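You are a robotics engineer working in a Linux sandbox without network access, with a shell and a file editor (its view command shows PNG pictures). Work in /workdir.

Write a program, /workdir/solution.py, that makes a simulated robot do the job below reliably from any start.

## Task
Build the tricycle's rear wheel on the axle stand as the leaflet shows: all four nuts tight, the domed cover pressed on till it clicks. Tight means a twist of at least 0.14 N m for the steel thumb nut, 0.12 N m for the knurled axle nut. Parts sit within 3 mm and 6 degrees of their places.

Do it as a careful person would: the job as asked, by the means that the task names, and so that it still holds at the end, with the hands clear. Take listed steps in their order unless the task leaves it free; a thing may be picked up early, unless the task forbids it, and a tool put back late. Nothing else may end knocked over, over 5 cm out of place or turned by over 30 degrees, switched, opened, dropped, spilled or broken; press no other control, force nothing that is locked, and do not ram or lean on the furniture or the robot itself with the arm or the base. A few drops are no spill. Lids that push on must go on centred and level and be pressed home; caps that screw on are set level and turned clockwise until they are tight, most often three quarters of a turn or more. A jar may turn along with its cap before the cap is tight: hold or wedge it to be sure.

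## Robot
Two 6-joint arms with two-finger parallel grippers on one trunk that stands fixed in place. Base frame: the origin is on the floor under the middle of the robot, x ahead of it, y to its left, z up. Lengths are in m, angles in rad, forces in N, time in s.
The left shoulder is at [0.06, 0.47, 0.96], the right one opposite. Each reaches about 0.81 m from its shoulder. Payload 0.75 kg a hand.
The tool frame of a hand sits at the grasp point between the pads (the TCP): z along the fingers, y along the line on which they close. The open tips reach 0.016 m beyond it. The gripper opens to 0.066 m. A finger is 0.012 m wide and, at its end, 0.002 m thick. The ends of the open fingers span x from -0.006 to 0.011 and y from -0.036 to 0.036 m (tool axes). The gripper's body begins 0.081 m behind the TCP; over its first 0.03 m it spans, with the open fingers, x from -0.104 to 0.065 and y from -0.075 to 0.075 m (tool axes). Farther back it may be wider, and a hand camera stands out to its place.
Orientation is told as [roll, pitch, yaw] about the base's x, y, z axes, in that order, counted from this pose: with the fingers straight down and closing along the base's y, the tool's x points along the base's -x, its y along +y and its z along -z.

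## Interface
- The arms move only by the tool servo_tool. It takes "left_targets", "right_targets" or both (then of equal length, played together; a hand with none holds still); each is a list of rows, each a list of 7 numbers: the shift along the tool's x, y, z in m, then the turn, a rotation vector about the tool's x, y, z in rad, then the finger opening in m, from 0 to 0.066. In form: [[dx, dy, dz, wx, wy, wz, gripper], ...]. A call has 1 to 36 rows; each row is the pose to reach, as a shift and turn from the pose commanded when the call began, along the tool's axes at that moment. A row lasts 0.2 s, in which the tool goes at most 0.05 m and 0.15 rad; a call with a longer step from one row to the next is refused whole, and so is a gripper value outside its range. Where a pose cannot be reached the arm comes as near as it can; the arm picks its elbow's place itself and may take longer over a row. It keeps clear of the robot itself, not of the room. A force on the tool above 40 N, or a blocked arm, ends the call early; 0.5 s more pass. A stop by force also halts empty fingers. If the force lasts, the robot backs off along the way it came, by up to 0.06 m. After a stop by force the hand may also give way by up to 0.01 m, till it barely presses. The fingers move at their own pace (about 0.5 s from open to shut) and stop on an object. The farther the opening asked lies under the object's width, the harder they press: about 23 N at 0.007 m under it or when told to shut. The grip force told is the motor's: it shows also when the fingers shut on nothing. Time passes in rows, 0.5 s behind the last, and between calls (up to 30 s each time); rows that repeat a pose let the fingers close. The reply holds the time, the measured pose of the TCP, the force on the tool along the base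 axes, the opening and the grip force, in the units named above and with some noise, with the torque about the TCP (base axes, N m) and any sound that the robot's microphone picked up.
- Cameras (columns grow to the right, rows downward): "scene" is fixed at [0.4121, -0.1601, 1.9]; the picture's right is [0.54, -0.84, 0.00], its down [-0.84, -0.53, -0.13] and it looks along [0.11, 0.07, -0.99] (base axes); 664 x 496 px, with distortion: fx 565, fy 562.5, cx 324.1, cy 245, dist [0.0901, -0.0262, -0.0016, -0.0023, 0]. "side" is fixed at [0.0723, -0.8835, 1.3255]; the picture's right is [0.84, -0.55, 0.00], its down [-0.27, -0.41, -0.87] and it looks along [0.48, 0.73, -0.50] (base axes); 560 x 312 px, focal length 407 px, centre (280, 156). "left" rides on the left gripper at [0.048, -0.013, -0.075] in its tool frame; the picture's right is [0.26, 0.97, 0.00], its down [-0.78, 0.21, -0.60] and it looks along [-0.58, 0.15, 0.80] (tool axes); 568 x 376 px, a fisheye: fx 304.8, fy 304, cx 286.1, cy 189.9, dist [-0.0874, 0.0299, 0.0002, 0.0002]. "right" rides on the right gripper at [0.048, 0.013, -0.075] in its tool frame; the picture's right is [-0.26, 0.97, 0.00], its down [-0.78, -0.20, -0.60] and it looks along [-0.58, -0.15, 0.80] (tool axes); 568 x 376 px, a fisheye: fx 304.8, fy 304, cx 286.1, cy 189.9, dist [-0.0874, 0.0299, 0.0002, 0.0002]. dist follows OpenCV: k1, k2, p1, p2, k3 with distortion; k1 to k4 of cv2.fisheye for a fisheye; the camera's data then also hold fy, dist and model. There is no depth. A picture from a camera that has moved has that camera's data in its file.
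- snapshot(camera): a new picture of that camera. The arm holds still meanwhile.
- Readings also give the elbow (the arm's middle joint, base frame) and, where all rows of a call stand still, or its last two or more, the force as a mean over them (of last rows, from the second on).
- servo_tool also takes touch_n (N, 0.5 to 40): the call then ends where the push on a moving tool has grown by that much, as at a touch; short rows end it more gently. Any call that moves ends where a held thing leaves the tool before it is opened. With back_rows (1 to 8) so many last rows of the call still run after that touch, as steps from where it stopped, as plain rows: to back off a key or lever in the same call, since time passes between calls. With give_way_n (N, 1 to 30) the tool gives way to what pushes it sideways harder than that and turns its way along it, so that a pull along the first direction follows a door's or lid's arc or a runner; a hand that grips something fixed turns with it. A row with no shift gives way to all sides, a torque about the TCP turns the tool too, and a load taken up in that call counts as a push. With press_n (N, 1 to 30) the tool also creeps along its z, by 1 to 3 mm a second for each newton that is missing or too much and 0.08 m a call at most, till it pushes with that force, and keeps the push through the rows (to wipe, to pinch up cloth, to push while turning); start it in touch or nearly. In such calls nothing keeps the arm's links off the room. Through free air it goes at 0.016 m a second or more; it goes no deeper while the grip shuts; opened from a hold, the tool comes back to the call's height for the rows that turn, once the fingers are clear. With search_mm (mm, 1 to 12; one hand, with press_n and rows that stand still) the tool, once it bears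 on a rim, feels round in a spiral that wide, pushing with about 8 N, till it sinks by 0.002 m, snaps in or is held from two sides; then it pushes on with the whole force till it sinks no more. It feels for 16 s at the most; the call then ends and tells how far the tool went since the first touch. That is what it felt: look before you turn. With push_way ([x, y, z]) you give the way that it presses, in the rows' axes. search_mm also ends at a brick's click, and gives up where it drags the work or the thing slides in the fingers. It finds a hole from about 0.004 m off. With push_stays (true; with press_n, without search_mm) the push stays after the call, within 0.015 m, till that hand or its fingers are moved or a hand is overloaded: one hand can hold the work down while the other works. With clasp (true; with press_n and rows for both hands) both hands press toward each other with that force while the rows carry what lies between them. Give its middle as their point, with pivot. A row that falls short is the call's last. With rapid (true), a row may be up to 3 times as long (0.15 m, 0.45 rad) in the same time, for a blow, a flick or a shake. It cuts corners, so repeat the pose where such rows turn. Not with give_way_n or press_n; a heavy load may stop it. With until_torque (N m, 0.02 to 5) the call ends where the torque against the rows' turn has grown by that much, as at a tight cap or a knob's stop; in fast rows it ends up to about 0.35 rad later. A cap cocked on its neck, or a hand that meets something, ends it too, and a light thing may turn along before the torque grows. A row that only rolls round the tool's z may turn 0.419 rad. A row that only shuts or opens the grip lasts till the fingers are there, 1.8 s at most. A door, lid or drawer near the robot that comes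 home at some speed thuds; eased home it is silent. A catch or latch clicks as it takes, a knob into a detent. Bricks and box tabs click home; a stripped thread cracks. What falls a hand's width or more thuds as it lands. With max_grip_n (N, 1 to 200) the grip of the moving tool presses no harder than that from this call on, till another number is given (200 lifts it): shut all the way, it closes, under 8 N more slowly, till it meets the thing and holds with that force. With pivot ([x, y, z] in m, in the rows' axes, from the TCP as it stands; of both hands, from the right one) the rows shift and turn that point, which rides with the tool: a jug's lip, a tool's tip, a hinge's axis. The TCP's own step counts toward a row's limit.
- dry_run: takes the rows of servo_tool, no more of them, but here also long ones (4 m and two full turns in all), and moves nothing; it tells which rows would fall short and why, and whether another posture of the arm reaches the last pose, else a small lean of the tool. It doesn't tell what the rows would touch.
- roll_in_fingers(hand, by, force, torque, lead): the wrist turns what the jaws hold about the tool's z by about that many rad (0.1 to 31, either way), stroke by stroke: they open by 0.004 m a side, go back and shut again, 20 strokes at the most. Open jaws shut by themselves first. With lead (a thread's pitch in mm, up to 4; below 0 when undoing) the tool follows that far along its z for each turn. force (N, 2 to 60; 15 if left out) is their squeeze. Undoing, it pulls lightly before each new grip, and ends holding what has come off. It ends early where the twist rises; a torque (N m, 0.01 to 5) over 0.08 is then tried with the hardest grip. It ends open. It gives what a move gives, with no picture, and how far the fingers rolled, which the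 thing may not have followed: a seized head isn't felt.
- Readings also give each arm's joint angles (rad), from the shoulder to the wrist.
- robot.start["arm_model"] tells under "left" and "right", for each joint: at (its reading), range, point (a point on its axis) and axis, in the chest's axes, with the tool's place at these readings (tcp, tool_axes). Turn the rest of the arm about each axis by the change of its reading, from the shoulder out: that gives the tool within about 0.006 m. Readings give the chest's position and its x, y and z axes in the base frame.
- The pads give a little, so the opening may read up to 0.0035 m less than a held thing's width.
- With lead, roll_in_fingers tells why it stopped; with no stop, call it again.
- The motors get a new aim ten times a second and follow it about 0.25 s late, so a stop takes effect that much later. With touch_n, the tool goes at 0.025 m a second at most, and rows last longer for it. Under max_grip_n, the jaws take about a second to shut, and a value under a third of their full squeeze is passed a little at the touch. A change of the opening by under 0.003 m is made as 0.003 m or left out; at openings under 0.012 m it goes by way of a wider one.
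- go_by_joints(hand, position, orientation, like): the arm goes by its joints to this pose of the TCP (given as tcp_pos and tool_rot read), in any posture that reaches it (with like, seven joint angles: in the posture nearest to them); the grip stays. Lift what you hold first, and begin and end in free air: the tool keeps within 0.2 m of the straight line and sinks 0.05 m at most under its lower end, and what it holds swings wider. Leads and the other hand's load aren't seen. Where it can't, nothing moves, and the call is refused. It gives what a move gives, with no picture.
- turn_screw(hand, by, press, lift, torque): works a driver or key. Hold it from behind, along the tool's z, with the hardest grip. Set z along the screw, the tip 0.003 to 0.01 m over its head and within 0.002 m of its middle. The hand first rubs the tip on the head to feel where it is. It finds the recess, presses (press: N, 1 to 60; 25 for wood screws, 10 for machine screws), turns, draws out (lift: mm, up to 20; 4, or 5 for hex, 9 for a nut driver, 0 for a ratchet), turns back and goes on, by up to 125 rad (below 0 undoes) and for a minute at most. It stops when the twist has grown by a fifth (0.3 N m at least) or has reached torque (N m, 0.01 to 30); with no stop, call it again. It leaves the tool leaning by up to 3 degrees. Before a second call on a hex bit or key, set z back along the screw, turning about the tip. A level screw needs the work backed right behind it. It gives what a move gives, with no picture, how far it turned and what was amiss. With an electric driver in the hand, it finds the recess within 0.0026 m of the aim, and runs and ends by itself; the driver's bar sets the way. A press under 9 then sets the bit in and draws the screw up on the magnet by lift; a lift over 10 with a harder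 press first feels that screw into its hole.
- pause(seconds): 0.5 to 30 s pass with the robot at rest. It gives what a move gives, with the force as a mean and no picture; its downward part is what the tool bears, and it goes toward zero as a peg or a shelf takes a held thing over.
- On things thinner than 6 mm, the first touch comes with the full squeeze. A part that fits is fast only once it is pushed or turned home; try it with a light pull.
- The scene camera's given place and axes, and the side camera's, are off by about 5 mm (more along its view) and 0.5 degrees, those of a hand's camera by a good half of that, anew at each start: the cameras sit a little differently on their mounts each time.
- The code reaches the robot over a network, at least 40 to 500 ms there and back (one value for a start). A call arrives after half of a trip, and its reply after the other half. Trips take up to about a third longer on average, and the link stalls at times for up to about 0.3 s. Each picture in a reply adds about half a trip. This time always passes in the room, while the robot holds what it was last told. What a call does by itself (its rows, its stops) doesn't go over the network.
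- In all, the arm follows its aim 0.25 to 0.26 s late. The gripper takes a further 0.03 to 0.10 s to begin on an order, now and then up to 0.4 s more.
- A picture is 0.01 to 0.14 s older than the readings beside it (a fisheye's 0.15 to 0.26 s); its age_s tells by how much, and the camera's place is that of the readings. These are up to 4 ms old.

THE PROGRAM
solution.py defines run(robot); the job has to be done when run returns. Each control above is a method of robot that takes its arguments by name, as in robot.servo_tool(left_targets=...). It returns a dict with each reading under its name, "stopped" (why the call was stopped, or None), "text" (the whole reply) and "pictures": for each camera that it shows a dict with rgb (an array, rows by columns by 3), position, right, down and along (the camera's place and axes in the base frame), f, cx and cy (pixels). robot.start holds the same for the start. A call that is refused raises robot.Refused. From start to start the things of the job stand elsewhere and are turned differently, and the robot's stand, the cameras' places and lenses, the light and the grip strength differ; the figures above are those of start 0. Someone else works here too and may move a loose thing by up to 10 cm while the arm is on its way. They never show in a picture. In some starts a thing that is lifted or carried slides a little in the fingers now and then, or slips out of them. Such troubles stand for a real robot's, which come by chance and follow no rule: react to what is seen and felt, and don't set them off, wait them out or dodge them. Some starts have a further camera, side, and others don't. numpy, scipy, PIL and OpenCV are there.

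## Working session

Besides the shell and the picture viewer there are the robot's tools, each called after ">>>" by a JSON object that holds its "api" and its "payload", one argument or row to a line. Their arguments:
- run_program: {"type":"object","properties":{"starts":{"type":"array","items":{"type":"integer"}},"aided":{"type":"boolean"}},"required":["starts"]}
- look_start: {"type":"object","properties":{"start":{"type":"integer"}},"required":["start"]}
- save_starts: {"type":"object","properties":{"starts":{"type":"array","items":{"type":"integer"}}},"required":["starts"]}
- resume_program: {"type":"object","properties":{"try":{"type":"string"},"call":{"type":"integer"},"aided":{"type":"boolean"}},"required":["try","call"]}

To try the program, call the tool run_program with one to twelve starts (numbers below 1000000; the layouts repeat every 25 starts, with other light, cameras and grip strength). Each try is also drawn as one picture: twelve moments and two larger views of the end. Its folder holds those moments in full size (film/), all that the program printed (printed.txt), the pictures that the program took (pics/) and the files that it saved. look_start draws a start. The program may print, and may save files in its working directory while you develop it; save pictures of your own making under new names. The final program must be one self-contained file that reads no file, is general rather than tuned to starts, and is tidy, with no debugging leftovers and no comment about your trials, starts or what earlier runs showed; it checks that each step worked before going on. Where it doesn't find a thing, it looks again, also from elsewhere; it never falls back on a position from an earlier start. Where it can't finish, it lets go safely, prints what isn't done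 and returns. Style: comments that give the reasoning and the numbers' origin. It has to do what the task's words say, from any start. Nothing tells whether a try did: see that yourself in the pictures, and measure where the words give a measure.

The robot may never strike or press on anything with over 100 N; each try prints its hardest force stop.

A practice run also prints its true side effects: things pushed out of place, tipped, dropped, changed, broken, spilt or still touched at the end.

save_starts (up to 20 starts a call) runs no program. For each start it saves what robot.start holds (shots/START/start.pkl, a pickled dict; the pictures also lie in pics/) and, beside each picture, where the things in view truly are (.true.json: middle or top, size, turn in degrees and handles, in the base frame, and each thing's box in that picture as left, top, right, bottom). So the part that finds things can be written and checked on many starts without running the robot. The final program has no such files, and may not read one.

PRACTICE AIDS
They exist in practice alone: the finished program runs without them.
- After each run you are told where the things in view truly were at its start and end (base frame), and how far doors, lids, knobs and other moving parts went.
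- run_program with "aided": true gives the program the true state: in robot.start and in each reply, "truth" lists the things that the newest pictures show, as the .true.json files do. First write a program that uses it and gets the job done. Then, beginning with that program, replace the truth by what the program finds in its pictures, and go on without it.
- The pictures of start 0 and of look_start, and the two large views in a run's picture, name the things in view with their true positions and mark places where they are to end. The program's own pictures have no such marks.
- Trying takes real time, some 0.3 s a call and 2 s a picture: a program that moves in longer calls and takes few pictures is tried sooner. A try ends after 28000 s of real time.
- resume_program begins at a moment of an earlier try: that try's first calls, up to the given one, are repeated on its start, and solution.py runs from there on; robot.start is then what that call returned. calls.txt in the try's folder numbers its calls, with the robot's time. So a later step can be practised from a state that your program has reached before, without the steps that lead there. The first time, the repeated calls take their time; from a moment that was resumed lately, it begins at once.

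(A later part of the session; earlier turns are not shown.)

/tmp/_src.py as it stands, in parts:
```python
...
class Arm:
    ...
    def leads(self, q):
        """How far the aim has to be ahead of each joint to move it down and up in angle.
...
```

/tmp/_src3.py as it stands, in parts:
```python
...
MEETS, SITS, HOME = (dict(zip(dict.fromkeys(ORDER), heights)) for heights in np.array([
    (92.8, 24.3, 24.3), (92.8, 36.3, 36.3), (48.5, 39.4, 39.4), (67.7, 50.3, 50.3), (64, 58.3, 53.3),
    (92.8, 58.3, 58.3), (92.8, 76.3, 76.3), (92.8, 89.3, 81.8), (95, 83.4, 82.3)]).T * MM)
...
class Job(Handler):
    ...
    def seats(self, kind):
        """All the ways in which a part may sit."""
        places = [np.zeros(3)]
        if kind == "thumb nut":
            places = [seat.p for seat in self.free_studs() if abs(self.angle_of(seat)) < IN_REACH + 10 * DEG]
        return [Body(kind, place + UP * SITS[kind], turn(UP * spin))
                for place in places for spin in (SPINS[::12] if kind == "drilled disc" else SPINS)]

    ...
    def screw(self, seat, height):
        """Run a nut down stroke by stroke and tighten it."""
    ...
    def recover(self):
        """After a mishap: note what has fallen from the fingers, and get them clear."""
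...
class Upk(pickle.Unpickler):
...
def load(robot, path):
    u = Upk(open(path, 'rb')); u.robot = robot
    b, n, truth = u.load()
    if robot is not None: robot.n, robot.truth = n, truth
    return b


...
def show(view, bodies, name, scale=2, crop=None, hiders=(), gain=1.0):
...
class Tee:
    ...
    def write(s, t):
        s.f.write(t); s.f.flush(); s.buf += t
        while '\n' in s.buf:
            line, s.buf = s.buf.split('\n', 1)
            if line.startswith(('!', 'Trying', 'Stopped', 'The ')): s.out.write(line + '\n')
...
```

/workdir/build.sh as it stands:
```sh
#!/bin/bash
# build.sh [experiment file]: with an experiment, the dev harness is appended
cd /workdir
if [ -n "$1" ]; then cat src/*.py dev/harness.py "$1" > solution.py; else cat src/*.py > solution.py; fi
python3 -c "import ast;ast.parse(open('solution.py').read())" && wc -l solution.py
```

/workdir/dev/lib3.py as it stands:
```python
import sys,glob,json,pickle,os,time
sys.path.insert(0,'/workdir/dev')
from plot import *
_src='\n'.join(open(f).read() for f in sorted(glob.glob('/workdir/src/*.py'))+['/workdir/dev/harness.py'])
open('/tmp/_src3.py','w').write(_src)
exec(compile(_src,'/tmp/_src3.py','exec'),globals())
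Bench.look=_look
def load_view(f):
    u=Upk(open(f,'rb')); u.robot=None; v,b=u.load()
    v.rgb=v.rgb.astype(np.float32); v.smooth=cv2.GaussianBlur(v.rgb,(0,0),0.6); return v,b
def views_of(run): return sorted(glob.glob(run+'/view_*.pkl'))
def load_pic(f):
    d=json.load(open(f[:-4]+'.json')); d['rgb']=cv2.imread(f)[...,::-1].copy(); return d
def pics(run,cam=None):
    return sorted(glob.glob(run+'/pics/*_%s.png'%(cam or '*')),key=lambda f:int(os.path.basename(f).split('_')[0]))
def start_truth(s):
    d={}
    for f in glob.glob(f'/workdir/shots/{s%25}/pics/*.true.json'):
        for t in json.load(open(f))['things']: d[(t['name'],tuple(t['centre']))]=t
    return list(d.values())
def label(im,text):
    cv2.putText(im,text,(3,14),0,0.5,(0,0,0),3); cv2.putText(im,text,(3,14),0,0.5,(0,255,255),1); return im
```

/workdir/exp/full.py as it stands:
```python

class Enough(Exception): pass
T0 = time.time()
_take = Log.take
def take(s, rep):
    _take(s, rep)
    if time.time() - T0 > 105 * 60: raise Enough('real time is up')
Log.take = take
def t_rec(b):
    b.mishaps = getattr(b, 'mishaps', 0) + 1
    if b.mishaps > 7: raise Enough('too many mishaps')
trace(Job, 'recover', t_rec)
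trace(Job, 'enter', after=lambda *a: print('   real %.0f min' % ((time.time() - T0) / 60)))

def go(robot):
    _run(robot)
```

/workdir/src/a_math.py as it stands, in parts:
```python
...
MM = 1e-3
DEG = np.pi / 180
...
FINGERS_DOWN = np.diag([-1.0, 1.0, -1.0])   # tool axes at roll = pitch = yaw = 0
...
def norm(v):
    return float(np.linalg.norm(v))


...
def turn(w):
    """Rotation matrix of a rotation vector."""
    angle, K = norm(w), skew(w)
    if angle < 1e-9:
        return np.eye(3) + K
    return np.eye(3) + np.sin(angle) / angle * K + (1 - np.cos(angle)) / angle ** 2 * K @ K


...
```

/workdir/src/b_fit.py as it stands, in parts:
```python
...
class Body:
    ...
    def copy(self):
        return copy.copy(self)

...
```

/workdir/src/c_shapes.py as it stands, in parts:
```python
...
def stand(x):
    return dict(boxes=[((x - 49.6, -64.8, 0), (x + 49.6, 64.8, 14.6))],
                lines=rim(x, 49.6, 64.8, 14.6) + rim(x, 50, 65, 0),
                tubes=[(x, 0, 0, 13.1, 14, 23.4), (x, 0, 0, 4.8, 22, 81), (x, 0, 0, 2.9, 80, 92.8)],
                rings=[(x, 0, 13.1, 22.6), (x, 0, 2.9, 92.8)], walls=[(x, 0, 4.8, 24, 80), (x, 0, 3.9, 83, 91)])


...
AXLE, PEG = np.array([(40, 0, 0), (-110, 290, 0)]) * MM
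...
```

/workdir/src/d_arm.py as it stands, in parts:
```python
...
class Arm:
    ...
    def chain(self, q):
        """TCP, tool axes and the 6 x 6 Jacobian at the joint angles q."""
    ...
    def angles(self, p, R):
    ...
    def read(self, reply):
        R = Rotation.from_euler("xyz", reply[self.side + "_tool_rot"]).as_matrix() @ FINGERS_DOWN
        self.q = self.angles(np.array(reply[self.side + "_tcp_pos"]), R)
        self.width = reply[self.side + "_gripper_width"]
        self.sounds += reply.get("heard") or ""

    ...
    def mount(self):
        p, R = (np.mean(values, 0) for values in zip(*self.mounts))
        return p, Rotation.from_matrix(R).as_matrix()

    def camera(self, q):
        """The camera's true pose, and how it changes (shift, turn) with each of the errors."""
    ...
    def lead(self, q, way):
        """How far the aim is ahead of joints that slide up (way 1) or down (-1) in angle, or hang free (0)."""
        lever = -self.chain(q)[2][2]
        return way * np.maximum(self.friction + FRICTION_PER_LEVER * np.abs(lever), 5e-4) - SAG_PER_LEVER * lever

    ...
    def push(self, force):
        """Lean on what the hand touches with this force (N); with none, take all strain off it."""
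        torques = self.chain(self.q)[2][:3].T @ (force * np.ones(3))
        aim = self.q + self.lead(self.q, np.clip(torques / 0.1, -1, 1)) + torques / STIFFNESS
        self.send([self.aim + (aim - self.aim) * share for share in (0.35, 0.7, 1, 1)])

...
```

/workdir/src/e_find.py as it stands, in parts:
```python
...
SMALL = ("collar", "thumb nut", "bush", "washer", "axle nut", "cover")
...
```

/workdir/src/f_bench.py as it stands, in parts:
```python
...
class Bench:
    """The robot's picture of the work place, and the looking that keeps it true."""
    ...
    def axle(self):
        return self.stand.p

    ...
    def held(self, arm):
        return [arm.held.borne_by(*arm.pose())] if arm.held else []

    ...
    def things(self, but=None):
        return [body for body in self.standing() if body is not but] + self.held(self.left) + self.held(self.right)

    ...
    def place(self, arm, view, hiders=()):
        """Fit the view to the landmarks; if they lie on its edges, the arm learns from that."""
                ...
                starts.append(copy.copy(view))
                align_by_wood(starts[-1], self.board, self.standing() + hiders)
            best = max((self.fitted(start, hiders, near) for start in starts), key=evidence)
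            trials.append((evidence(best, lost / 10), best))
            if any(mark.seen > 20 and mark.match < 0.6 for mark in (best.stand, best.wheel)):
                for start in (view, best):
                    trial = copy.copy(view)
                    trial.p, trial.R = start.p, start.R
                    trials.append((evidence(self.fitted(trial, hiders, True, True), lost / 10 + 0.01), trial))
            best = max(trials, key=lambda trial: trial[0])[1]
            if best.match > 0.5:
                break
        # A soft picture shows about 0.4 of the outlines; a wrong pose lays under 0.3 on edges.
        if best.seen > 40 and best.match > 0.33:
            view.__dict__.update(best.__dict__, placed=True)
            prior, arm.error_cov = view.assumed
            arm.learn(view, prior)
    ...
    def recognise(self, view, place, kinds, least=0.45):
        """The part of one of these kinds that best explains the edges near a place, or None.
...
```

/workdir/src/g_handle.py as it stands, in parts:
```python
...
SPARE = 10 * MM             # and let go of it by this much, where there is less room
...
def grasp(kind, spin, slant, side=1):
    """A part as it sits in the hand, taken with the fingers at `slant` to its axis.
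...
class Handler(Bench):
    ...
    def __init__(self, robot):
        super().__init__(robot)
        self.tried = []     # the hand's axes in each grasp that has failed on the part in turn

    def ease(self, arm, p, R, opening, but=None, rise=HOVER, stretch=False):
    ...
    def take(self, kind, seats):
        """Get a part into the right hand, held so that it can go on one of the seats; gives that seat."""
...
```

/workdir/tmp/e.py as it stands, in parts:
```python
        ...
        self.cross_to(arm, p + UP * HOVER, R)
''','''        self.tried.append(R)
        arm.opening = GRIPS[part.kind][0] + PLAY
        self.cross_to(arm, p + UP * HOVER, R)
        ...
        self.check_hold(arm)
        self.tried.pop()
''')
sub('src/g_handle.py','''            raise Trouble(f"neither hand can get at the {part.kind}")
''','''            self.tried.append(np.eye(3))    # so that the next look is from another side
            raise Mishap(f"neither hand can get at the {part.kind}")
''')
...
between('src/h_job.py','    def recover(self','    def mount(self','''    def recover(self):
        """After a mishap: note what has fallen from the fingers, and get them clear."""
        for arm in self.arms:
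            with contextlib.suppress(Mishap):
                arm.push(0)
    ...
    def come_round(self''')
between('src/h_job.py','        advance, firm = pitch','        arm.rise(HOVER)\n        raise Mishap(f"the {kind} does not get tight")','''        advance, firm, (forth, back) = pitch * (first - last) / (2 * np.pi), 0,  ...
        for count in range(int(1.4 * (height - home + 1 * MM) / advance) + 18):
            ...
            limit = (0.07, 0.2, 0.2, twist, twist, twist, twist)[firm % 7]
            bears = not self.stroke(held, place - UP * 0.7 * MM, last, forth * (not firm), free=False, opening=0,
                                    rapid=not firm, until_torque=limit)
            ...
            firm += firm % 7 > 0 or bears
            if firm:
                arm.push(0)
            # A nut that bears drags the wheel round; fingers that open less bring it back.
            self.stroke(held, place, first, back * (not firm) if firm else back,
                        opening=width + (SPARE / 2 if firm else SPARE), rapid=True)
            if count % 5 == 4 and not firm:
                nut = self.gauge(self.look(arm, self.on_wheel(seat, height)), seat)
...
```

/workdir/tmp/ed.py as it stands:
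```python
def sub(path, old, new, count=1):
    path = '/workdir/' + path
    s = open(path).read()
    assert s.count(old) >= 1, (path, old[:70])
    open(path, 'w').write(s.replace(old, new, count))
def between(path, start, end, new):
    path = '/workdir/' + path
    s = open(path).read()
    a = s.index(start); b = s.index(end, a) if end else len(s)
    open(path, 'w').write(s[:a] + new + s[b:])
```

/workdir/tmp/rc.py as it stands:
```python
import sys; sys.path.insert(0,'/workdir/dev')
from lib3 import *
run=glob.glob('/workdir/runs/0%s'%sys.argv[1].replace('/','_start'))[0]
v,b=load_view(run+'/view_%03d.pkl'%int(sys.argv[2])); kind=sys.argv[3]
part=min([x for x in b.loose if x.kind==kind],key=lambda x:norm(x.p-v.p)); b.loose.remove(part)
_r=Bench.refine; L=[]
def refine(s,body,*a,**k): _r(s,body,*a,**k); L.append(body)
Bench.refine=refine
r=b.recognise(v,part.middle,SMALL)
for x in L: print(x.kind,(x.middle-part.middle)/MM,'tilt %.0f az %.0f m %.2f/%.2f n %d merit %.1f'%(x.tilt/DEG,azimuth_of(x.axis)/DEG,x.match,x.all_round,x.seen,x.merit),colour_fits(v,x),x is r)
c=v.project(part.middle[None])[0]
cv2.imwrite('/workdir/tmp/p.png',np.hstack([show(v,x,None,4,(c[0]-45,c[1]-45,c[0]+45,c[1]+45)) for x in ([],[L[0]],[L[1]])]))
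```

```bash
cd /workdir/tmp; python3 - <<'E'
s=open('e.py').read()
s=s.replace('''advance, firm, (forth, back) = pitch * (first - last) / (2 * np.pi), 0, np.zeros((2, 3))''','''advance, firm, leads = pitch * (first - last) / (2 * np.pi), 0, np.zeros((2, 3))''')
s=s.replace('''last, forth * (not firm), free=False''','''last, leads[0], free=False''')
s=s.replace('''            if firm:
                arm.push(0)
''','''            if firm:
                leads[:] = 0
                arm.push(0)
''')
s=s.replace('''            self.stroke(held, place, first, back * (not firm) if firm else back,
                        opening=width + (SPARE / 2 if firm else SPARE), rapid=True)
''','''            self.stroke(held, place, first, leads[1], opening=width + (SPARE / 2 if firm else SPARE), rapid=True)
''')
s=s.replace('''            self.tried.append(np.eye(3))    # so that the next look is from another side
''','')
s=s.replace('''        self.tried.append(R)
''','''        self.failed.append(R)       # until it has worked
''').replace('self.tried.pop()','self.failed.pop()').replace("        self.tried = []\n","        self.setbacks, self.failed = 0, []\n")
s=s.replace('''        """After a mishap: note what has fallen from the fingers, and get them clear."""
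''','''        """After a mishap: note what has fallen from the fingers, and get them clear."""
        self.setbacks += 1
''')
s+='''
sub('src/g_handle.py',"        self.tried = []     # the hand's axes in each grasp that has failed on the part in turn\\n",
 "        # For the part whose turn it is: how many mishaps there were, and the hand's axes in each failed grasp.\\n        self.setbacks, self.failed = 0, []\\n")
sub('src/g_handle.py','for other in self.tried','for other in self.failed')
sub('src/g_handle.py','attempt + len(self.tried)','attempt + self.setbacks')
sub('src/h_job.py',"""            except Mishap as mishap:
                print(f"Left for later: {mishap}.")""","""            except Trouble as trouble:
                print(f"Left for later: {trouble}.")""")
'''
open('e.py','w').write(s)
E
python3 e.py; cd ..; sed -i 's/b\.mishaps/b.n_mis/g; s/getattr(b, .mishaps., 0)/getattr(b, "n_mis", 0)/' exp/full.py; cat exp/full.py | sed -n 8,12p; ./build.sh exp/full.py; time python3 dev/feas.py 2 4 7 8 13 14 16 19 21 23 1 18 11
```

```text
Log.take = take
def t_rec(b):
    b.n_mis = getattr(b, "n_mis", 0) + 1
    if b.n_mis > 7: raise Enough('too many mishaps')
trace(Job, 'recover', t_rec)
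2265 solution.py
 2 d0.69 n11  |co L20R35 |st R35 |ty L30over |dr R40 |th R30 sw90 |th R30 sw90 |th R30 sw90 |bu L20R35 |wa L20R40 |ax R30 sw90 |co R35
 4 d0.48 n11  |co R40 |st R0 |ty R0 |dr R0 |th R0 sw90 |th R0 sw90 |th R0 sw90 |bu R45 |wa R5 |ax R35 sw90 |co R35(0.03)
 7 d0.68 n11  |co L20R35 |st R35 |ty L20over |dr R35 |th R25 sw90 |th R25 sw90 |th R25 sw90 |bu L20R35 |wa L20R35 |ax L30R35 sw90 |co R30
 8 d0.68 n11  |co L10R35 |st R35 |ty L30over |dr R35 |th R25 sw90 |th R30 sw90 |th R25 sw90 |bu L20R35 |wa L20R30 |ax R30 sw90 |co R35
13 d0.62 n11  |co L20R25 |st R20 |ty L30over |dr R20 |th R10 sw90 |th R10 sw90 |th R160t110R50 sw90 |bu R30 |wa R35 |ax R15 sw90 |co R20
14 d0.69 n11  |co L20R40 |st R35 |ty L30over |dr R35 |th R30 sw90 |th R30 sw90 |th R30 sw90 |bu L20R35 |wa L20R35 |ax R30 sw90 |co R35
16 d0.68 n11  |co L10R35 |st R35 |ty L30over |dr R35 |th R25 sw90 |th R25 sw90 |th R25 sw90 |bu L20R35 |wa L20R30 |ax R30 sw90 |co R35
19 d0.68 n11  |co L10R35 |st R35 |ty L30over |dr R35 |th R25 sw90 |th R25 sw90 |th R25 sw90 |bu L20R35 |wa L10R30 |ax L20R30 sw90 |co R30
21 d0.68 n11  |co L10R35 |st R35 |ty L30over |dr R35 |th R25 sw90 |th R25 sw90 |th R25 sw90 |bu L10R35 |wa L10R35 |ax R30 sw90 |co R30
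23 d0.69 n11  |co L20R35 |st R35 |ty L30over |dr R40 |th R30 sw90 |th R30 sw90 |th R30 sw90 |bu L20R35 |wa L20R35 |ax R35 sw90 |co R35
 1 d0.65 n11  |co L20R40 |st R30 |ty L30over |dr R25 |th R25 sw90 |th R20 sw90 |th R15 sw90 |bu L20R30 |wa R45 |ax R50 sw90 |co R25
18 d0.55 n11  |co L10R40 |st R5 |ty R35 |dr R0 |th R0 sw90 |th R20(0.00) sw90 |th R0 sw90 |bu L10R35 |wa R25 |ax R90t90R50 sw90 |co R0
11 d0.64 n11  |co L30R30 |st R30 |ty L40over |dr R25 |th R15 sw90 |th R15 sw90 |th R15 sw90 |bu L30R25 |wa R35 |ax R20 sw90 |co R25
real	2m24.132s
user	2m22.406s
sys	0m0.164s
```

```bash
cd /workdir; cat > tmp/rg.py <<'E'
# regression: locate-style recognise on every recorded view that preceded a pick
import sys,re; sys.path.insert(0,'/workdir/dev')
from lib3 import *
t0=time.process_time(); n=0
for run in sorted(glob.glob('/workdir/runs/%s_*'%sys.argv[1])):
    txt=open(run+'/out.txt').read()
    out=[]
    for m in re.finditer(r'\[(\d+)\] pick (.*?) (left|right) at \[(.*?)\] tilt (\d+)',txt):
        call,kind=int(m[1]),m[2]
        if kind not in SMALL or not os.path.exists(run+'/view_%03d.pkl'%call): continue
        v,b=load_view(run+'/view_%03d.pkl'%call); at=b.axle+np.array(m[4].split(),float)*MM
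        c=[x for x in b.loose if x.kind==kind]
        if not c: continue
        part=min(c,key=lambda x:norm(x.p-at)); b.loose.remove(part)
        r=b.recognise(v,part.middle,SMALL); n+=1
        if r is None or r.kind!=kind or norm(r.p-at)>1.5*MM or abs(r.tilt/DEG-int(m[5]))>5:
            out.append('%d %s t%s -> %s'%(call,kind,m[5],r and (r.kind,((r.p-at)/MM).round(1),round(r.tilt/DEG),round(r.all_round,2))))
    print(run[-2:],out,flush=True)
print(n,'views, cpu each',(time.process_time()-t0)/n)
E
python3 tmp/rg.py 037; python3 tmp/rc.py 37/63 431 "thumb nut"; tail -5 runs/037_start61/out.txt; ls runs/037_start61/view*
```

```text
51 []
52 []
54 []
57 []
60 []
61 []
62 []
63 []
65 []
66 []
68 []
72 []
128 views, cpu each 0.49125299594531247
thumb nut [-3.  -2.7 -0.4] tilt 89 az -81 m 0.59/0.55 n 121 merit 20.5 True True
collar [ 1.2 -2.4 -4.7] tilt 0 az -39 m 0.38/0.35 n 117 merit 0.3 False False
thumb nut [-7.1 -3.1 -0.7] tilt 0 az -54 m 0.17/0.15 n 115 merit -22.5 True False
bush [-5.2 -6.  -1.8] tilt 0 az 99 m 0.22/0.18 n 152 merit -25.4 True False
axle nut [-0.4  1.1 -4.7] tilt 0 az 123 m 0.21/0.18 n 108 merit -18.5 False False
thumb nut [-6.9 -3.3 -2.9] tilt 92 az -55 m 0.37/0.31 n 121 merit -4.4 True False
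bush [-6.  -7.2 -1.8] tilt 180 az -162 m 0.21/0.19 n 172 merit -20.5 True False
collar [-5.5 -8.6  0.4] tilt 90 az -79 m 0.40/0.36 n 125 merit 1.3 False False
  truth thumb nut [-157.    50.9   10.3] tilt 0 z 0.3
  truth thumb nut [-208.  -197.1    1.3] tilt 0 z -8.7
  truth axle nut [-199.    23.9    6.3] tilt 0 z 0.3
  truth cover [-150.   104.9   10.3] tilt 0 z 0.3
!end: calls 18 t=52 cpu=23
runs/037_start61/view_005.pkl
runs/037_start61/view_007.pkl
runs/037_start61/view_009.pkl
runs/037_start61/view_012.pkl
runs/037_start61/view_014.pkl
runs/037_start61/view_016.pkl
```

```bash
cd /workdir; python3 tmp/rc.py 37/61 16 collar; cat > tmp/pg.py <<'E'
# regression: place again on recorded views (state is after the first placing, so perturb nothing)
import sys,re; sys.path.insert(0,'/workdir/dev')
from lib3 import *
_place=[c.cell_contents for c in Bench.place.__closure__ if getattr(c.cell_contents,'__name__','')=='place'][0]
for run in sorted(glob.glob('/workdir/runs/%s'%sys.argv[1])):
    ns=[int(x) for x in re.findall(r'\[(\d+)\] view not placed',open(run+'/out.txt').read())]
    out=[]
    for n in ns:
        try: v,b=load_view(run+'/view_%03d.pkl'%n)
        except Exception: continue
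        arm=min(b.arms,key=lambda a:norm(a.camera(a.q)[0]-v.p)); p=v.p.copy(); s=b.axle.copy(); t0=time.process_time()
        _place(b,arm,v)
        out.append('%d:%s m%.2f/%d d%.0f s%.0f %.1fs'%(n,'P' if v.placed else '-',v.match,v.seen,norm(v.p-p)/MM,norm(b.axle-s)/MM,time.process_time()-t0))
    print(run[-2:],' | '.join(out))
E
python3 tmp/pg.py '037_*'
```

```text
collar [ 1.  -1.4 -0.1] tilt 0 az 161 m 0.57/0.49 n 126 merit 18.0 True True
axle nut [ 0.4 -0.3 -0. ] tilt 0 az 116 m 0.46/0.39 n 117 merit 4.4 False False
collar [ 4.5 -1.9 -4.6] tilt 22 az 175 m 0.61/0.59 n 120 merit 24.1 True False
axle nut [ 4.1 -1.6 -3. ] tilt 23 az 175 m 0.61/0.59 n 111 merit 22.5 False False
thumb nut [-4.4  3.1  4. ] tilt 0 az -88 m 0.33/0.26 n 73 merit -6.8 True False
thumb nut [ 4.1 -1.4  0.7] tilt 43 az -179 m 0.46/0.37 n 94 merit 1.4 True False
bush [-2.8 -1.9  2.9] tilt 0 az 60 m 0.32/0.27 n 142 merit -10.7 True False
thumb nut [ 1.4  0.1 -1.1] tilt 30 az 165 m 0.51/0.43 n 70 merit 4.8 True False
51 187:P m0.38/634 d1 s0 1.2s | 194:P m0.36/537 d3 s5 1.1s | 234:P m0.51/557 d2 s2 1.2s | 245:P m0.49/554 d2 s2 1.3s | 551:P m0.49/618 d1 s6 1.7sTraceback (most recent call last):
  File "/workdir/tmp/pg.py", line 12, in <module>
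    _place(b,arm,v)
    ~~~~~~^^^^^^^^^
  File "/tmp/_src3.py", line 1098, in place
    if any(mark.seen > 20 and mark.match < 0.6 for mark in (best.stand, best.wheel)):
       ~~~^^^^^^^^^^^^^^^^^^^^^^^^^^^^^^^^^^^^^^^^^^^^^^^^^^^^^^^^^^^^^^^^^^^^^^^^^^
  File "/tmp/_src3.py", line 1098, in <genexpr>
    if any(mark.seen > 20 and mark.match < 0.6 for mark in (best.stand, best.wheel)):
           ^^^^^^^^^
AttributeError: 'Body' object has no attribute 'seen'
```

```bash
cd /workdir; echo "Body.seen=0" >> dev/lib3.py; python3 tmp/pg.py '037_*'; python3 tmp/rc.py 37/61 16 collar >/dev/null
```

```text
51 187:P m0.38/634 d1 s0 1.5s | 194:P m0.36/537 d3 s5 1.4s | 234:P m0.51/557 d2 s2 1.4s | 245:P m0.49/554 d2 s2 1.3s | 551:P m0.49/618 d1 s6 1.7s
52 72:- m0.00/0 d0 s0 0.0s | 76:- m0.00/0 d0 s0 0.0s | 81:- m0.00/0 d0 s0 0.0s | 88:- m0.00/0 d0 s0 0.0s | 103:- m0.00/0 d0 s0 0.1s | 152:- m0.00/0 d0 s0 0.5s | 463:P m0.52/516 d1 s4 0.6s | 472:P m0.48/319 d1 s4 1.6s | 638:P m0.48/595 d0 s3 1.4s | 789:P m0.49/303 d0 s3 1.8s
54 78:- m0.00/0 d0 s0 0.1s | 81:- m0.00/0 d0 s0 0.1s | 138:- m0.00/0 d0 s0 0.4s | 404:P m0.50/193 d0 s0 1.3s | 409:P m0.71/108 d0 s4 0.4s | 703:P m0.47/410 d0 s3 0.9s
57 80:- m0.00/0 d0 s0 0.0s | 207:- m0.00/0 d0 s0 0.1s | 475:P m0.53/200 d0 s4 0.8s | 810:P m0.47/457 d0 s0 1.6s | 816:P m0.42/272 d0 s2 1.5s
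60 113:- m0.00/0 d0 s0 0.0s
61 
62 61:- m0.00/0 d0 s0 0.0s | 65:- m0.00/0 d0 s0 0.1s | 69:- m0.00/0 d0 s0 0.1s | 122:- m0.00/0 d0 s0 0.5s | 591:P m0.40/400 d0 s3 1.6s | 598:P m0.48/429 d0 s5 2.0s | 706:P m0.48/162 d0 s1 1.4s
63 295:P m0.48/561 d0 s0 1.9s
65 160:P m0.49/558 d1 s1 1.8s | 170:- m0.00/0 d0 s0 0.0s | 247:P m0.44/431 d0 s0 1.2s | 258:P m0.45/434 d0 s1 1.2s | 269:P m0.41/430 d0 s0 1.2s | 280:P m0.44/427 d0 s1 1.2s | 357:P m0.50/572 d4 s2 1.4s | 371:P m0.47/479 d1 s2 1.3s | 382:P m0.44/471 d1 s3 1.3s | 393:P m0.49/462 d1 s3 1.4s | 404:P m0.46/466 d0 s3 1.3s | 443:P m0.47/296 d3 s1 1.6s | 445:P m0.51/675 d1 s4 0.6s | 451:P m0.46/315 d2 s10 1.4s | 459:P m0.46/353 d0 s0 1.6s | 501:P m0.45/467 d0 s1 1.5s | 512:P m0.46/463 d0 s1 1.5s | 523:P m0.45/463 d0 s2 1.6s | 594:P m0.47/578 d0 s0 1.9s | 611:P m0.55/604 d0 s4 0.6s | 619:P m0.47/324 d0 s5 2.1s | 649:P m0.41/336 d2 s1 1.9s | 651:P m0.47/455 d2 s0 1.4s | 656:P m0.42/330 d2 s0 1.4s | 750:P m0.41/292 d3 s1 2.7s | 752:P m0.34/541 d17 s12 1.8s | 761:P m0.40/482 d2 s5 1.8s | 770:P m0.39/480 d2 s5 1.9s | 779:P m0.39/486 d2 s0 1.7s | 788:P m0.38/485 d2 s0 1.6s | 797:P m0.38/487 d2 s0 1.7s | 806:P m0.41/487 d2 s0 1.7s
66 35:P m0.43/502 d1 s0 0.5s | 44:P m0.41/498 d1 s0 0.5s | 79:- m0.00/0 d0 s0 0.0s | 94:- m0.00/0 d0 s0 0.0s | 149:- m0.00/0 d0 s0 0.0s | 156:- m0.00/0 d0 s0 0.0s | 303:P m0.49/402 d0 s2 1.3s | 730:P m0.49/916 d1 s1 2.0s
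68 149:P m0.49/277 d0 s0 1.1s | 168:- m0.00/0 d0 s0 0.1s | 649:P m0.50/690 d1 s6 0.9s | 676:P m0.57/546 d1 s5 0.5s
72 35:P m0.44/361 d6 s0 0.8s | 173:- m0.00/0 d0 s0 0.0s | 640:P m0.47/431 d1 s6 1.7s | 805:P m0.58/570 d0 s2 0.6s
```

View /workdir/tmp/p.png

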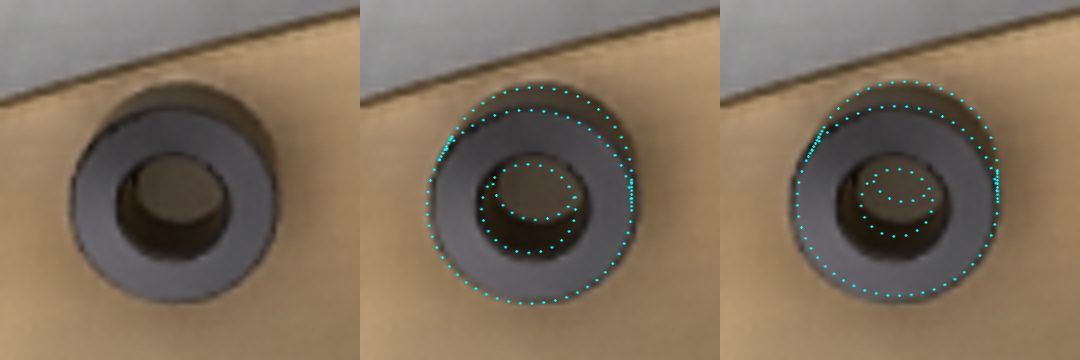

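```bash
cd /workdir; cat > tmp/pg2.py <<'E'
import sys,re; sys.path.insert(0,'/workdir/dev')
from lib3 import *
_place=[c.cell_contents for c in Bench.place.__closure__ if getattr(c.cell_contents,'__name__','')=='place'][0]
E0=[];E1=[];T=[]
for run in sorted(glob.glob('/workdir/runs/%s'%sys.argv[1])):
    L=pickle.load(open(run+'/log.pkl','rb')); st={}
    for e in L:
        for t in e['rep'].get('truth') or []:
            if t['name']=='axle stand': st[e['n']]=np.array(t['centre'])
    s0=st[min(st)]; out=[]
    fs=views_of(run)
    for f in fs[8::int(sys.argv[2])]:
        n=int(f[-7:-4])
        if n not in st: continue
        try: v,b=load_view(f)
        except Exception: continue
        if norm((v.p-b.axle)[:2])>0.25: continue
        arm=min(b.arms,key=lambda a:norm(a.camera(a.q)[0]-v.p))
        rel=lambda:((b.axle-b.board.p)@b.board.R-AXLE-(st[n]-s0))[:2]/MM
        e0=rel(); t0=time.process_time(); _place(b,arm,v); e1=rel(); T.append(time.process_time()-t0)
        if v.placed:
            E0.append(norm(e0)); E1.append(norm(e1))
            if max(norm(e0),norm(e1))>3: out.append('%d: %.0f>%.0f m%.2f'%(n,norm(e0),norm(e1),v.match))
    print(run[-2:],' | '.join(out),flush=True)
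print(len(E0),np.percentile(E0,(50,90,99)),np.percentile(E1,(50,90,99)),'cpu',np.mean(T))
E
python3 tmp/pg2.py '037_*' 3
```

```text
51 629: 3>3 m0.57 | 642: 4>4 m0.64 | 714: 3>3 m0.63
52 672: 3>3 m0.63 | 680: 3>3 m0.76 | 789: 2>5 m0.49
54 
57 470: 2>5 m0.62 | 587: 3>5 m0.59 | 681: 3>3 m0.60
60 311: 3>3 m0.69 | 326: 3>3 m0.68 | 599: 2>3 m0.54
61 
62 598: 1>5 m0.48
63 401: 3>3 m0.54
65 316: 4>4 m0.61 | 336: 4>4 m0.59 | 346: 4>4 m0.54 | 371: 6>4 m0.47 | 404: 7>4 m0.46 | 441: 5>5 m0.59 | 451: 5>7 m0.46 | 457: 5>5 m0.53 | 466: 5>5 m0.53 | 490: 5>5 m0.49 | 523: 7>6 m0.45 | 579: 7>7 m0.55 | 594: 7>7 m0.47 | 619: 7>8 m0.47 | 628: 9>9 m0.61 | 643: 9>9 m0.54 | 651: 9>9 m0.47 | 660: 8>8 m0.54 | 669: 8>8 m0.54 | 697: 7>7 m0.50 | 730: 6>6 m0.46 | 752: 7>10 m0.34 | 768: 7>7 m0.55 | 779: 7>7 m0.39 | 795: 7>7 m0.57 | 806: 7>7 m0.41
66 139: 4>3 m0.61 | 443: 3>3 m0.65 | 746: 3>3 m0.65
68 
72 473: 3>3 m0.57 | 563: 3>3 m0.54 | 589: 3>7 m0.73 | 673: 2>6 m0.65 | 730: 3>3 m0.59 | 763: 3>3 m0.61
387 [1.7 3.  8. ] [1.7 3.2 8.1] cpu 0.417424653343435
```

```bash
cd /workdir; cat > tmp/pg3.py <<'E'
import sys,re; sys.path.insert(0,'/workdir/dev')
from lib3 import *
_place=[c.cell_contents for c in Bench.place.__closure__ if getattr(c.cell_contents,'__name__','')=='place'][0]
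ims=[]
for a in sys.argv[1:]:
    r,s,n=a.split('/'); run=glob.glob('/workdir/runs/0%s_start%s'%(r,s))[0]
    v,b=load_view(run+'/view_%03d.pkl'%int(n)); arm=min(b.arms,key=lambda a:norm(a.camera(a.q)[0]-v.p)); p0=v.p.copy(); s0=b.axle.copy()
    f=Bench.fitted; print(a,'held',arm.held and arm.held.kind)
    def fitted(self,view,h,t,search=False):
        r=f(self,view,h,t,search); print('  ',search,'m %.2f/%d'%(r.match,r.seen),'stand %.2f/%d wheel %.2f/%d'%(r.stand.match,r.stand.seen,r.wheel.match,r.wheel.seen),'board %.2f/%d'%(b.board.match,b.board.seen),'cam',(r.p-p0)/MM,'stand',(r.stand.p-s0)/MM); return r
    Bench.fitted=fitted; i0=show(v,[b.board]+b.things(),None,1); _place(b,arm,v); Bench.fitted=f
    ims.append(np.hstack([label(i0,a),show(v,[b.board]+b.things(),None,1)]))
cv2.imwrite('/workdir/tmp/p.png',np.vstack(ims))
E
python3 tmp/pg3.py 37/72/589 37/72/673 37/62/598
```

```text
37/72/589 held None
   False m 0.70/523 stand 0.42/127 wheel 0.00/0 board 0.82/150 cam [ 0.  0. -0.] stand [ 0. -0.  0.]
   True m 0.73/530 stand 0.55/133 wheel 0.00/0 board 0.82/151 cam [ 0.  -0.1  0.1] stand [10.   0.1 -0. ]
   True m 0.72/532 stand 0.53/135 wheel 0.00/0 board 0.82/151 cam [ 0.  -0.1  0.1] stand [9.2 0.1 0. ]
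37/72/673 held None
   False m 0.64/370 stand 0.59/141 wheel 0.00/0 board 0.70/96 cam [-0.  -0.1 -0. ] stand [0.  0.1 0. ]
   True m 0.65/378 stand 0.61/149 wheel 0.00/0 board 0.70/96 cam [-0.  0. -0.] stand [-3.9  0.4  0. ]
   True m 0.65/378 stand 0.61/149 wheel 0.00/0 board 0.70/96 cam [-0.  0. -0.] stand [-3.9  0.4  0. ]
37/62/598 held None
   False m 0.44/427 stand 0.28/108 wheel 0.57/19 board 0.69/89 cam [-0.  -0.1  0. ] stand [ 0. -0.  0.]
   True m 0.48/429 stand 0.44/109 wheel 0.58/20 board 0.69/89 cam [ 0.  -0.2  0.1] stand [-2.2  4.  -0. ]
   True m 0.48/429 stand 0.44/109 wheel 0.58/20 board 0.69/89 cam [ 0.  -0.2  0.1] stand [-2.2  4.  -0. ]
   False m 0.44/426 stand 0.28/108 wheel 0.58/19 board 0.69/88 cam [ 0.1 -0.   0.2] stand [ 0. -0.  0.]
   False m 0.31/474 stand 0.20/115 wheel 0.39/35 board 0.61/89 cam [-0.5  4.9  3.9] stand [-0. -0. -0.]
   True m 0.49/461 stand 0.46/109 wheel 0.58/22 board 0.70/89 cam [0.4 0.3 0.8] stand [-2.2  3.9 -0. ]
   True m 0.49/464 stand 0.46/110 wheel 0.58/24 board 0.70/89 cam [0.5 0.3 1. ] stand [-2.1  2.  -0. ]
```

View /workdir/tmp/p.png

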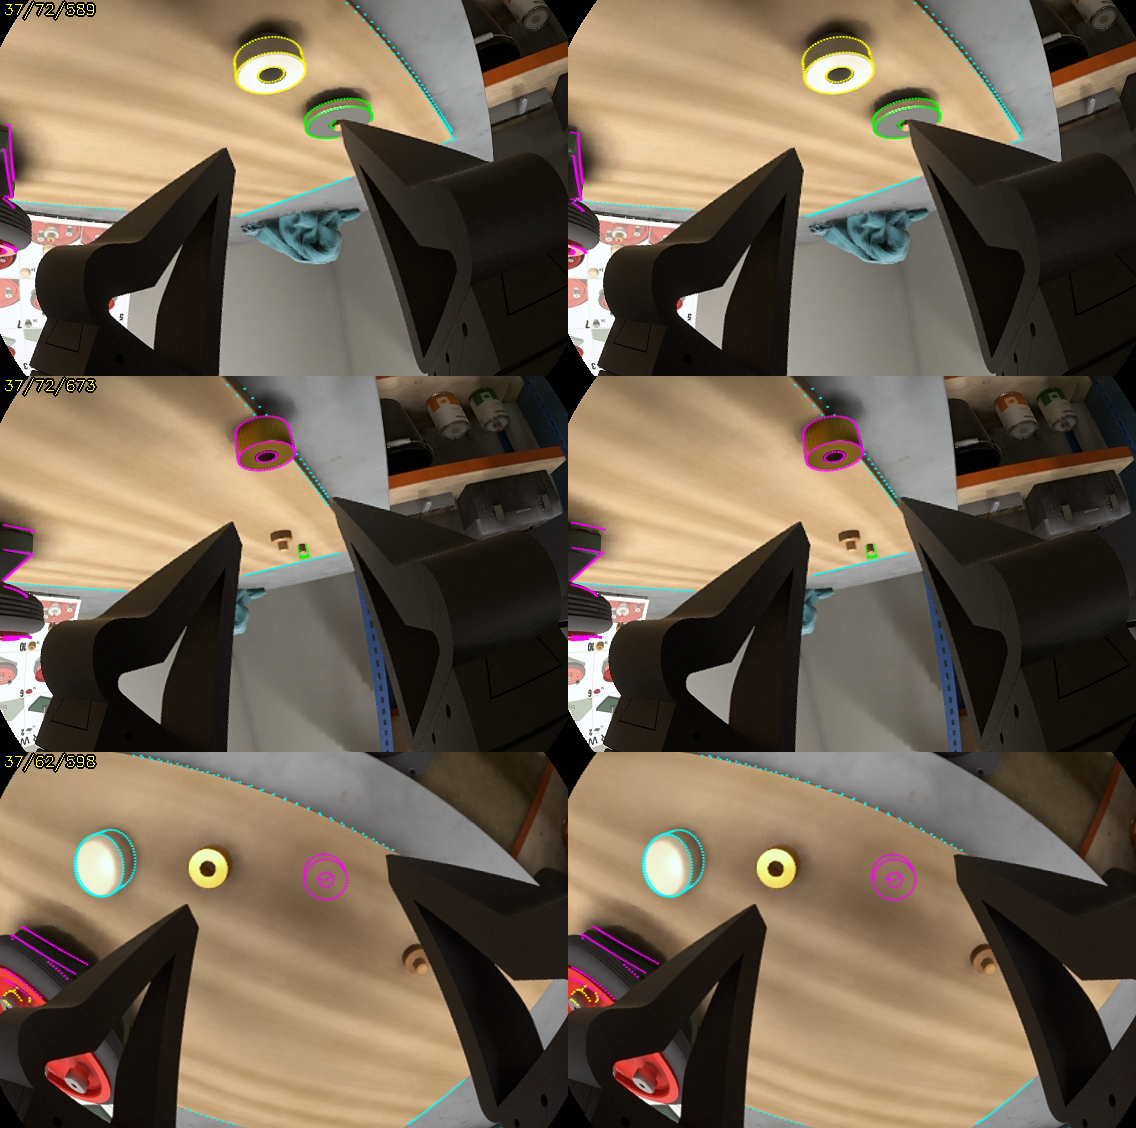

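```bash
cd /workdir/tmp; cat > e.py <<'E'
from ed import *
sub('src/f_bench.py','''            if any(mark.seen > 20 and mark.match < 0.6 for mark in (best.stand, best.wheel)):
''','''            if near and any(mark.seen > 20 and mark.match < 0.6 for mark in (best.stand, best.wheel)):
''')
sub('src/f_bench.py','self.fitted(trial, hiders, True, True)','self.fitted(trial, hiders, near, True)')
E
python3 e.py; cd ..; python3 tmp/pg2.py '037_*' 3
```

```text
51 629: 3>3 m0.57 | 642: 4>4 m0.64 | 714: 3>3 m0.63
52 672: 3>3 m0.63 | 680: 3>3 m0.76
54 
57 
60 311: 3>3 m0.69 | 326: 3>3 m0.68
61 
62 
63 401: 3>3 m0.54
65 316: 4>4 m0.61 | 336: 4>4 m0.59 | 346: 4>4 m0.54 | 371: 6>4 m0.47 | 404: 7>4 m0.46 | 441: 5>5 m0.59 | 451: 5>5 m0.43 | 457: 5>5 m0.53 | 466: 5>5 m0.53 | 490: 5>5 m0.49 | 523: 7>6 m0.45 | 579: 7>7 m0.55 | 594: 7>7 m0.47 | 619: 7>7 m0.44 | 628: 9>9 m0.61 | 643: 9>9 m0.54 | 651: 9>9 m0.47 | 660: 8>8 m0.54 | 669: 8>8 m0.54 | 697: 7>7 m0.50 | 730: 6>6 m0.46 | 768: 7>7 m0.55 | 779: 7>7 m0.39 | 795: 7>7 m0.57 | 806: 7>7 m0.41
66 139: 4>3 m0.61 | 443: 3>3 m0.65 | 746: 3>3 m0.65
68 
72 473: 3>3 m0.57 | 563: 3>3 m0.54 | 589: 3>3 m0.70 | 730: 3>3 m0.59 | 763: 3>3 m0.61
386 [1.7 3.  8. ] [1.7 3.  8. ] cpu 0.36306244859848447
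```

```bash
cd /workdir; ./build.sh exp/full.py; python3 -m pyflakes solution.py 2>/dev/null | head; python3 - <<'E'
import re
for f in sorted(__import__('glob').glob('/workdir/src/*.py')):
    for i,l in enumerate(open(f),1):
        if len(l)>121: print(f,i,len(l))
E
sed -n '/def screw/,/def press(/p' src/h_job.py
```

```text
2265 solution.py
/workdir/src/g_handle.py 226 123
    def screw(self, seat, height):
        """Run a nut down stroke by stroke and tighten it."""
        arm, kind = self.right, seat.kind
        (pitch, twist), home, width = NUTS[kind], HOME[kind], GRIPS[kind][0]
        if kind == "thumb nut" and abs(self.angle_of(seat) - WORK_ANGLE) > 15 * DEG:
            self.turn_wheel(seat, height, WORK_ANGLE - self.angle_of(seat))
        place = self.on_wheel(seat, home).p
        _, first, last, held = max(((*self.sweep(held, place, 45 * DEG), held)
                                    for held in (grasp(kind, 0, slant) for slant in SLANTS)), key=lambda way: way[0])
        if first - last < 20 * DEG:
            raise Trouble(f"there is no room to turn the {kind}")
        self.come_round(held, seat, height, first)
        # A free nut takes under 0.07 N m and is run down quickly. Once it bears, two slow strokes go well
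        # beyond the twist asked, or until the fingers slip; more follow until one shows that twist.
        advance, firm, leads = pitch * (first - last) / (2 * np.pi), 0, np.zeros((2, 3))
        for count in range(int(1.4 * (height - home + 1 * MM) / advance) + 18):
            height = max(height - advance, home)
            place = self.turned_to(seat, WORK_ANGLE, height)
            limit = (0.07, 0.2, 0.2, twist, twist, twist, twist)[firm % 7]
            bears = not self.stroke(held, place - UP * 0.7 * MM, last, leads[0], free=False, opening=0,
                                    rapid=not firm, until_torque=limit)
            self.check_grip(arm, kind)
            if bears and firm == 14:
                print(f"The {kind} is as tight as the fingers get it, but they slip before that twist shows.")
            if bears and (limit == twist or firm == 14):
                return self.let_go_of_nut(held, seat)
            firm += firm % 7 > 0 or bears
            if firm:
                leads[:] = 0
                arm.push(0)
            # A nut that bears drags the wheel round; fingers that open less bring it back.
            self.stroke(held, place, first, leads[1], opening=width + (SPARE / 2 if firm else SPARE), rapid=True)
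            if count % 5 == 4 and not firm:
                nut = self.gauge(self.look(arm, self.on_wheel(seat, height)), seat)
                height = np.clip((height + nut.p[2] - self.axle[2]) / 2, home, SITS[kind]) if nut else height
            arm.settle(*self.hand_on(held, self.turned_to(seat, WORK_ANGLE, height), first), 2.5 * MM, 4, 0.006)
        arm.rise(HOVER)
        raise Mishap(f"the {kind} does not get tight")

    def press(self, forces):
```

```bash
cd /workdir; cat > tmp/fake.py <<'E'
import sys; sys.path.insert(0,'/workdir/dev')
from lib3 import *
import lib3; lib3.save=lambda *a:0
run=glob.glob('/workdir/runs/037_start60')[0]
class Fake:
    class Refused(Exception): pass
    n=0; last_truth=[]; truth={}; t=0; log=[dict(rep=dict(right_torque=[0,0,0],t=0,right_gripper_force=0,left_gripper_force=0))]; strokes=0
    def servo_tool(s,**k):
        s.n+=1; side='right' if 'right_targets' in k else 'left'; arm=getattr(s.b,side); row=np.array(k[side+'_targets'][-1])
        p,R,_=arm.chain(arm.aim); q=arm.angles(p+R@row[:3],R@turn(row[3:6])); q=q-arm.lead(q,np.sign(q-arm.q)*(np.abs(q-arm.q)>0.02)); p,R,_=arm.chain(q)
        s.strokes+='until_torque' in k
        return {side+'_tcp_pos':p+np.array([0.001,0,0])*bool(k.get('rapid')),side+'_tool_rot':Rotation.from_matrix(R@FINGERS_DOWN).as_euler('xyz'),side+'_gripper_width':max(row[6],0.019),'stopped':'torque grew' if 'until_torque' in k and s.strokes>12 else None,'text':''}
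    def snapshot(s,camera):
        s.n+=1; arm=getattr(s.b,camera); d=load_pic(pics(run,camera)[5]); p,R,_=arm.chain(arm.q); o,A=arm.mount(); d['position']=p+R@o; d['right'],d['down'],d['along']=(R@A).T
        return dict(pictures={camera:d})
f=Fake(); u=Upk(open(run+'/state_04.pkl','rb')); u.robot=f; b,_,_=u.load(); f.b=b; b.setbacks,b.failed=0,[]
seat=b.seats('thumb nut')[0]
b.screw(seat,SITS['thumb nut'])
b.recover()
try: b.take('bush',b.seats('bush'))
except Trouble as t: print('T',t)
E
cd tmp; timeout 500 python3 fake.py 2>&1 | cut -c1-150 | tail -40; rm -f view_* state_mis*
```

```text
 [123] view not placed
 [126] view not placed
 [128] view not placed
 [130] view not placed
 [130] view not placed
 [130] view not placed
 [130] view not placed
 [133] view not placed
 [135] view not placed
 [135] view not placed
 [135] view not placed
 [138] view not placed
 [140] view not placed
 [142] view not placed
 [142] view not placed
 [145] view not placed
 [147] view not placed
 [147] view not placed
 [147] view not placed
 [150] view not placed
 [152] view not placed
 [154] view not placed
 [156] view not placed
 [156] survey: missing 1
Traceback (most recent call last):
  File "/workdir/tmp/fake.py", line 20, in <module>
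    try: b.take('bush',b.seats('bush'))
         ~~~~~~^^^^^^^^^^^^^^^^^^^^^^^^
  File "/tmp/_src3.py", line 1612, in take
    part = self.locate(kind)
  File "/tmp/_src3.py", line 1409, in locate
    self.survey()
    ~~~~~~~~~~~^^
  File "/tmp/_src3.py", line 2179, in g
    if after: after(self, x, r, *a, **k)
              ~~~~~^^^^^^^^^^^^^^^^^^^^^
  File "/tmp/_src3.py", line 2188, in t_survey
    if b.robot.first_truth and not b.built and not hasattr(b, 'surveyed'): b.surveyed = 1; compare(b, b.robot.first_truth)
       ^^^^^^^^^^^^^^^^^^^
AttributeError: 'Fake' object has no attribute 'first_truth'. Did you mean: 'last_truth'?
```

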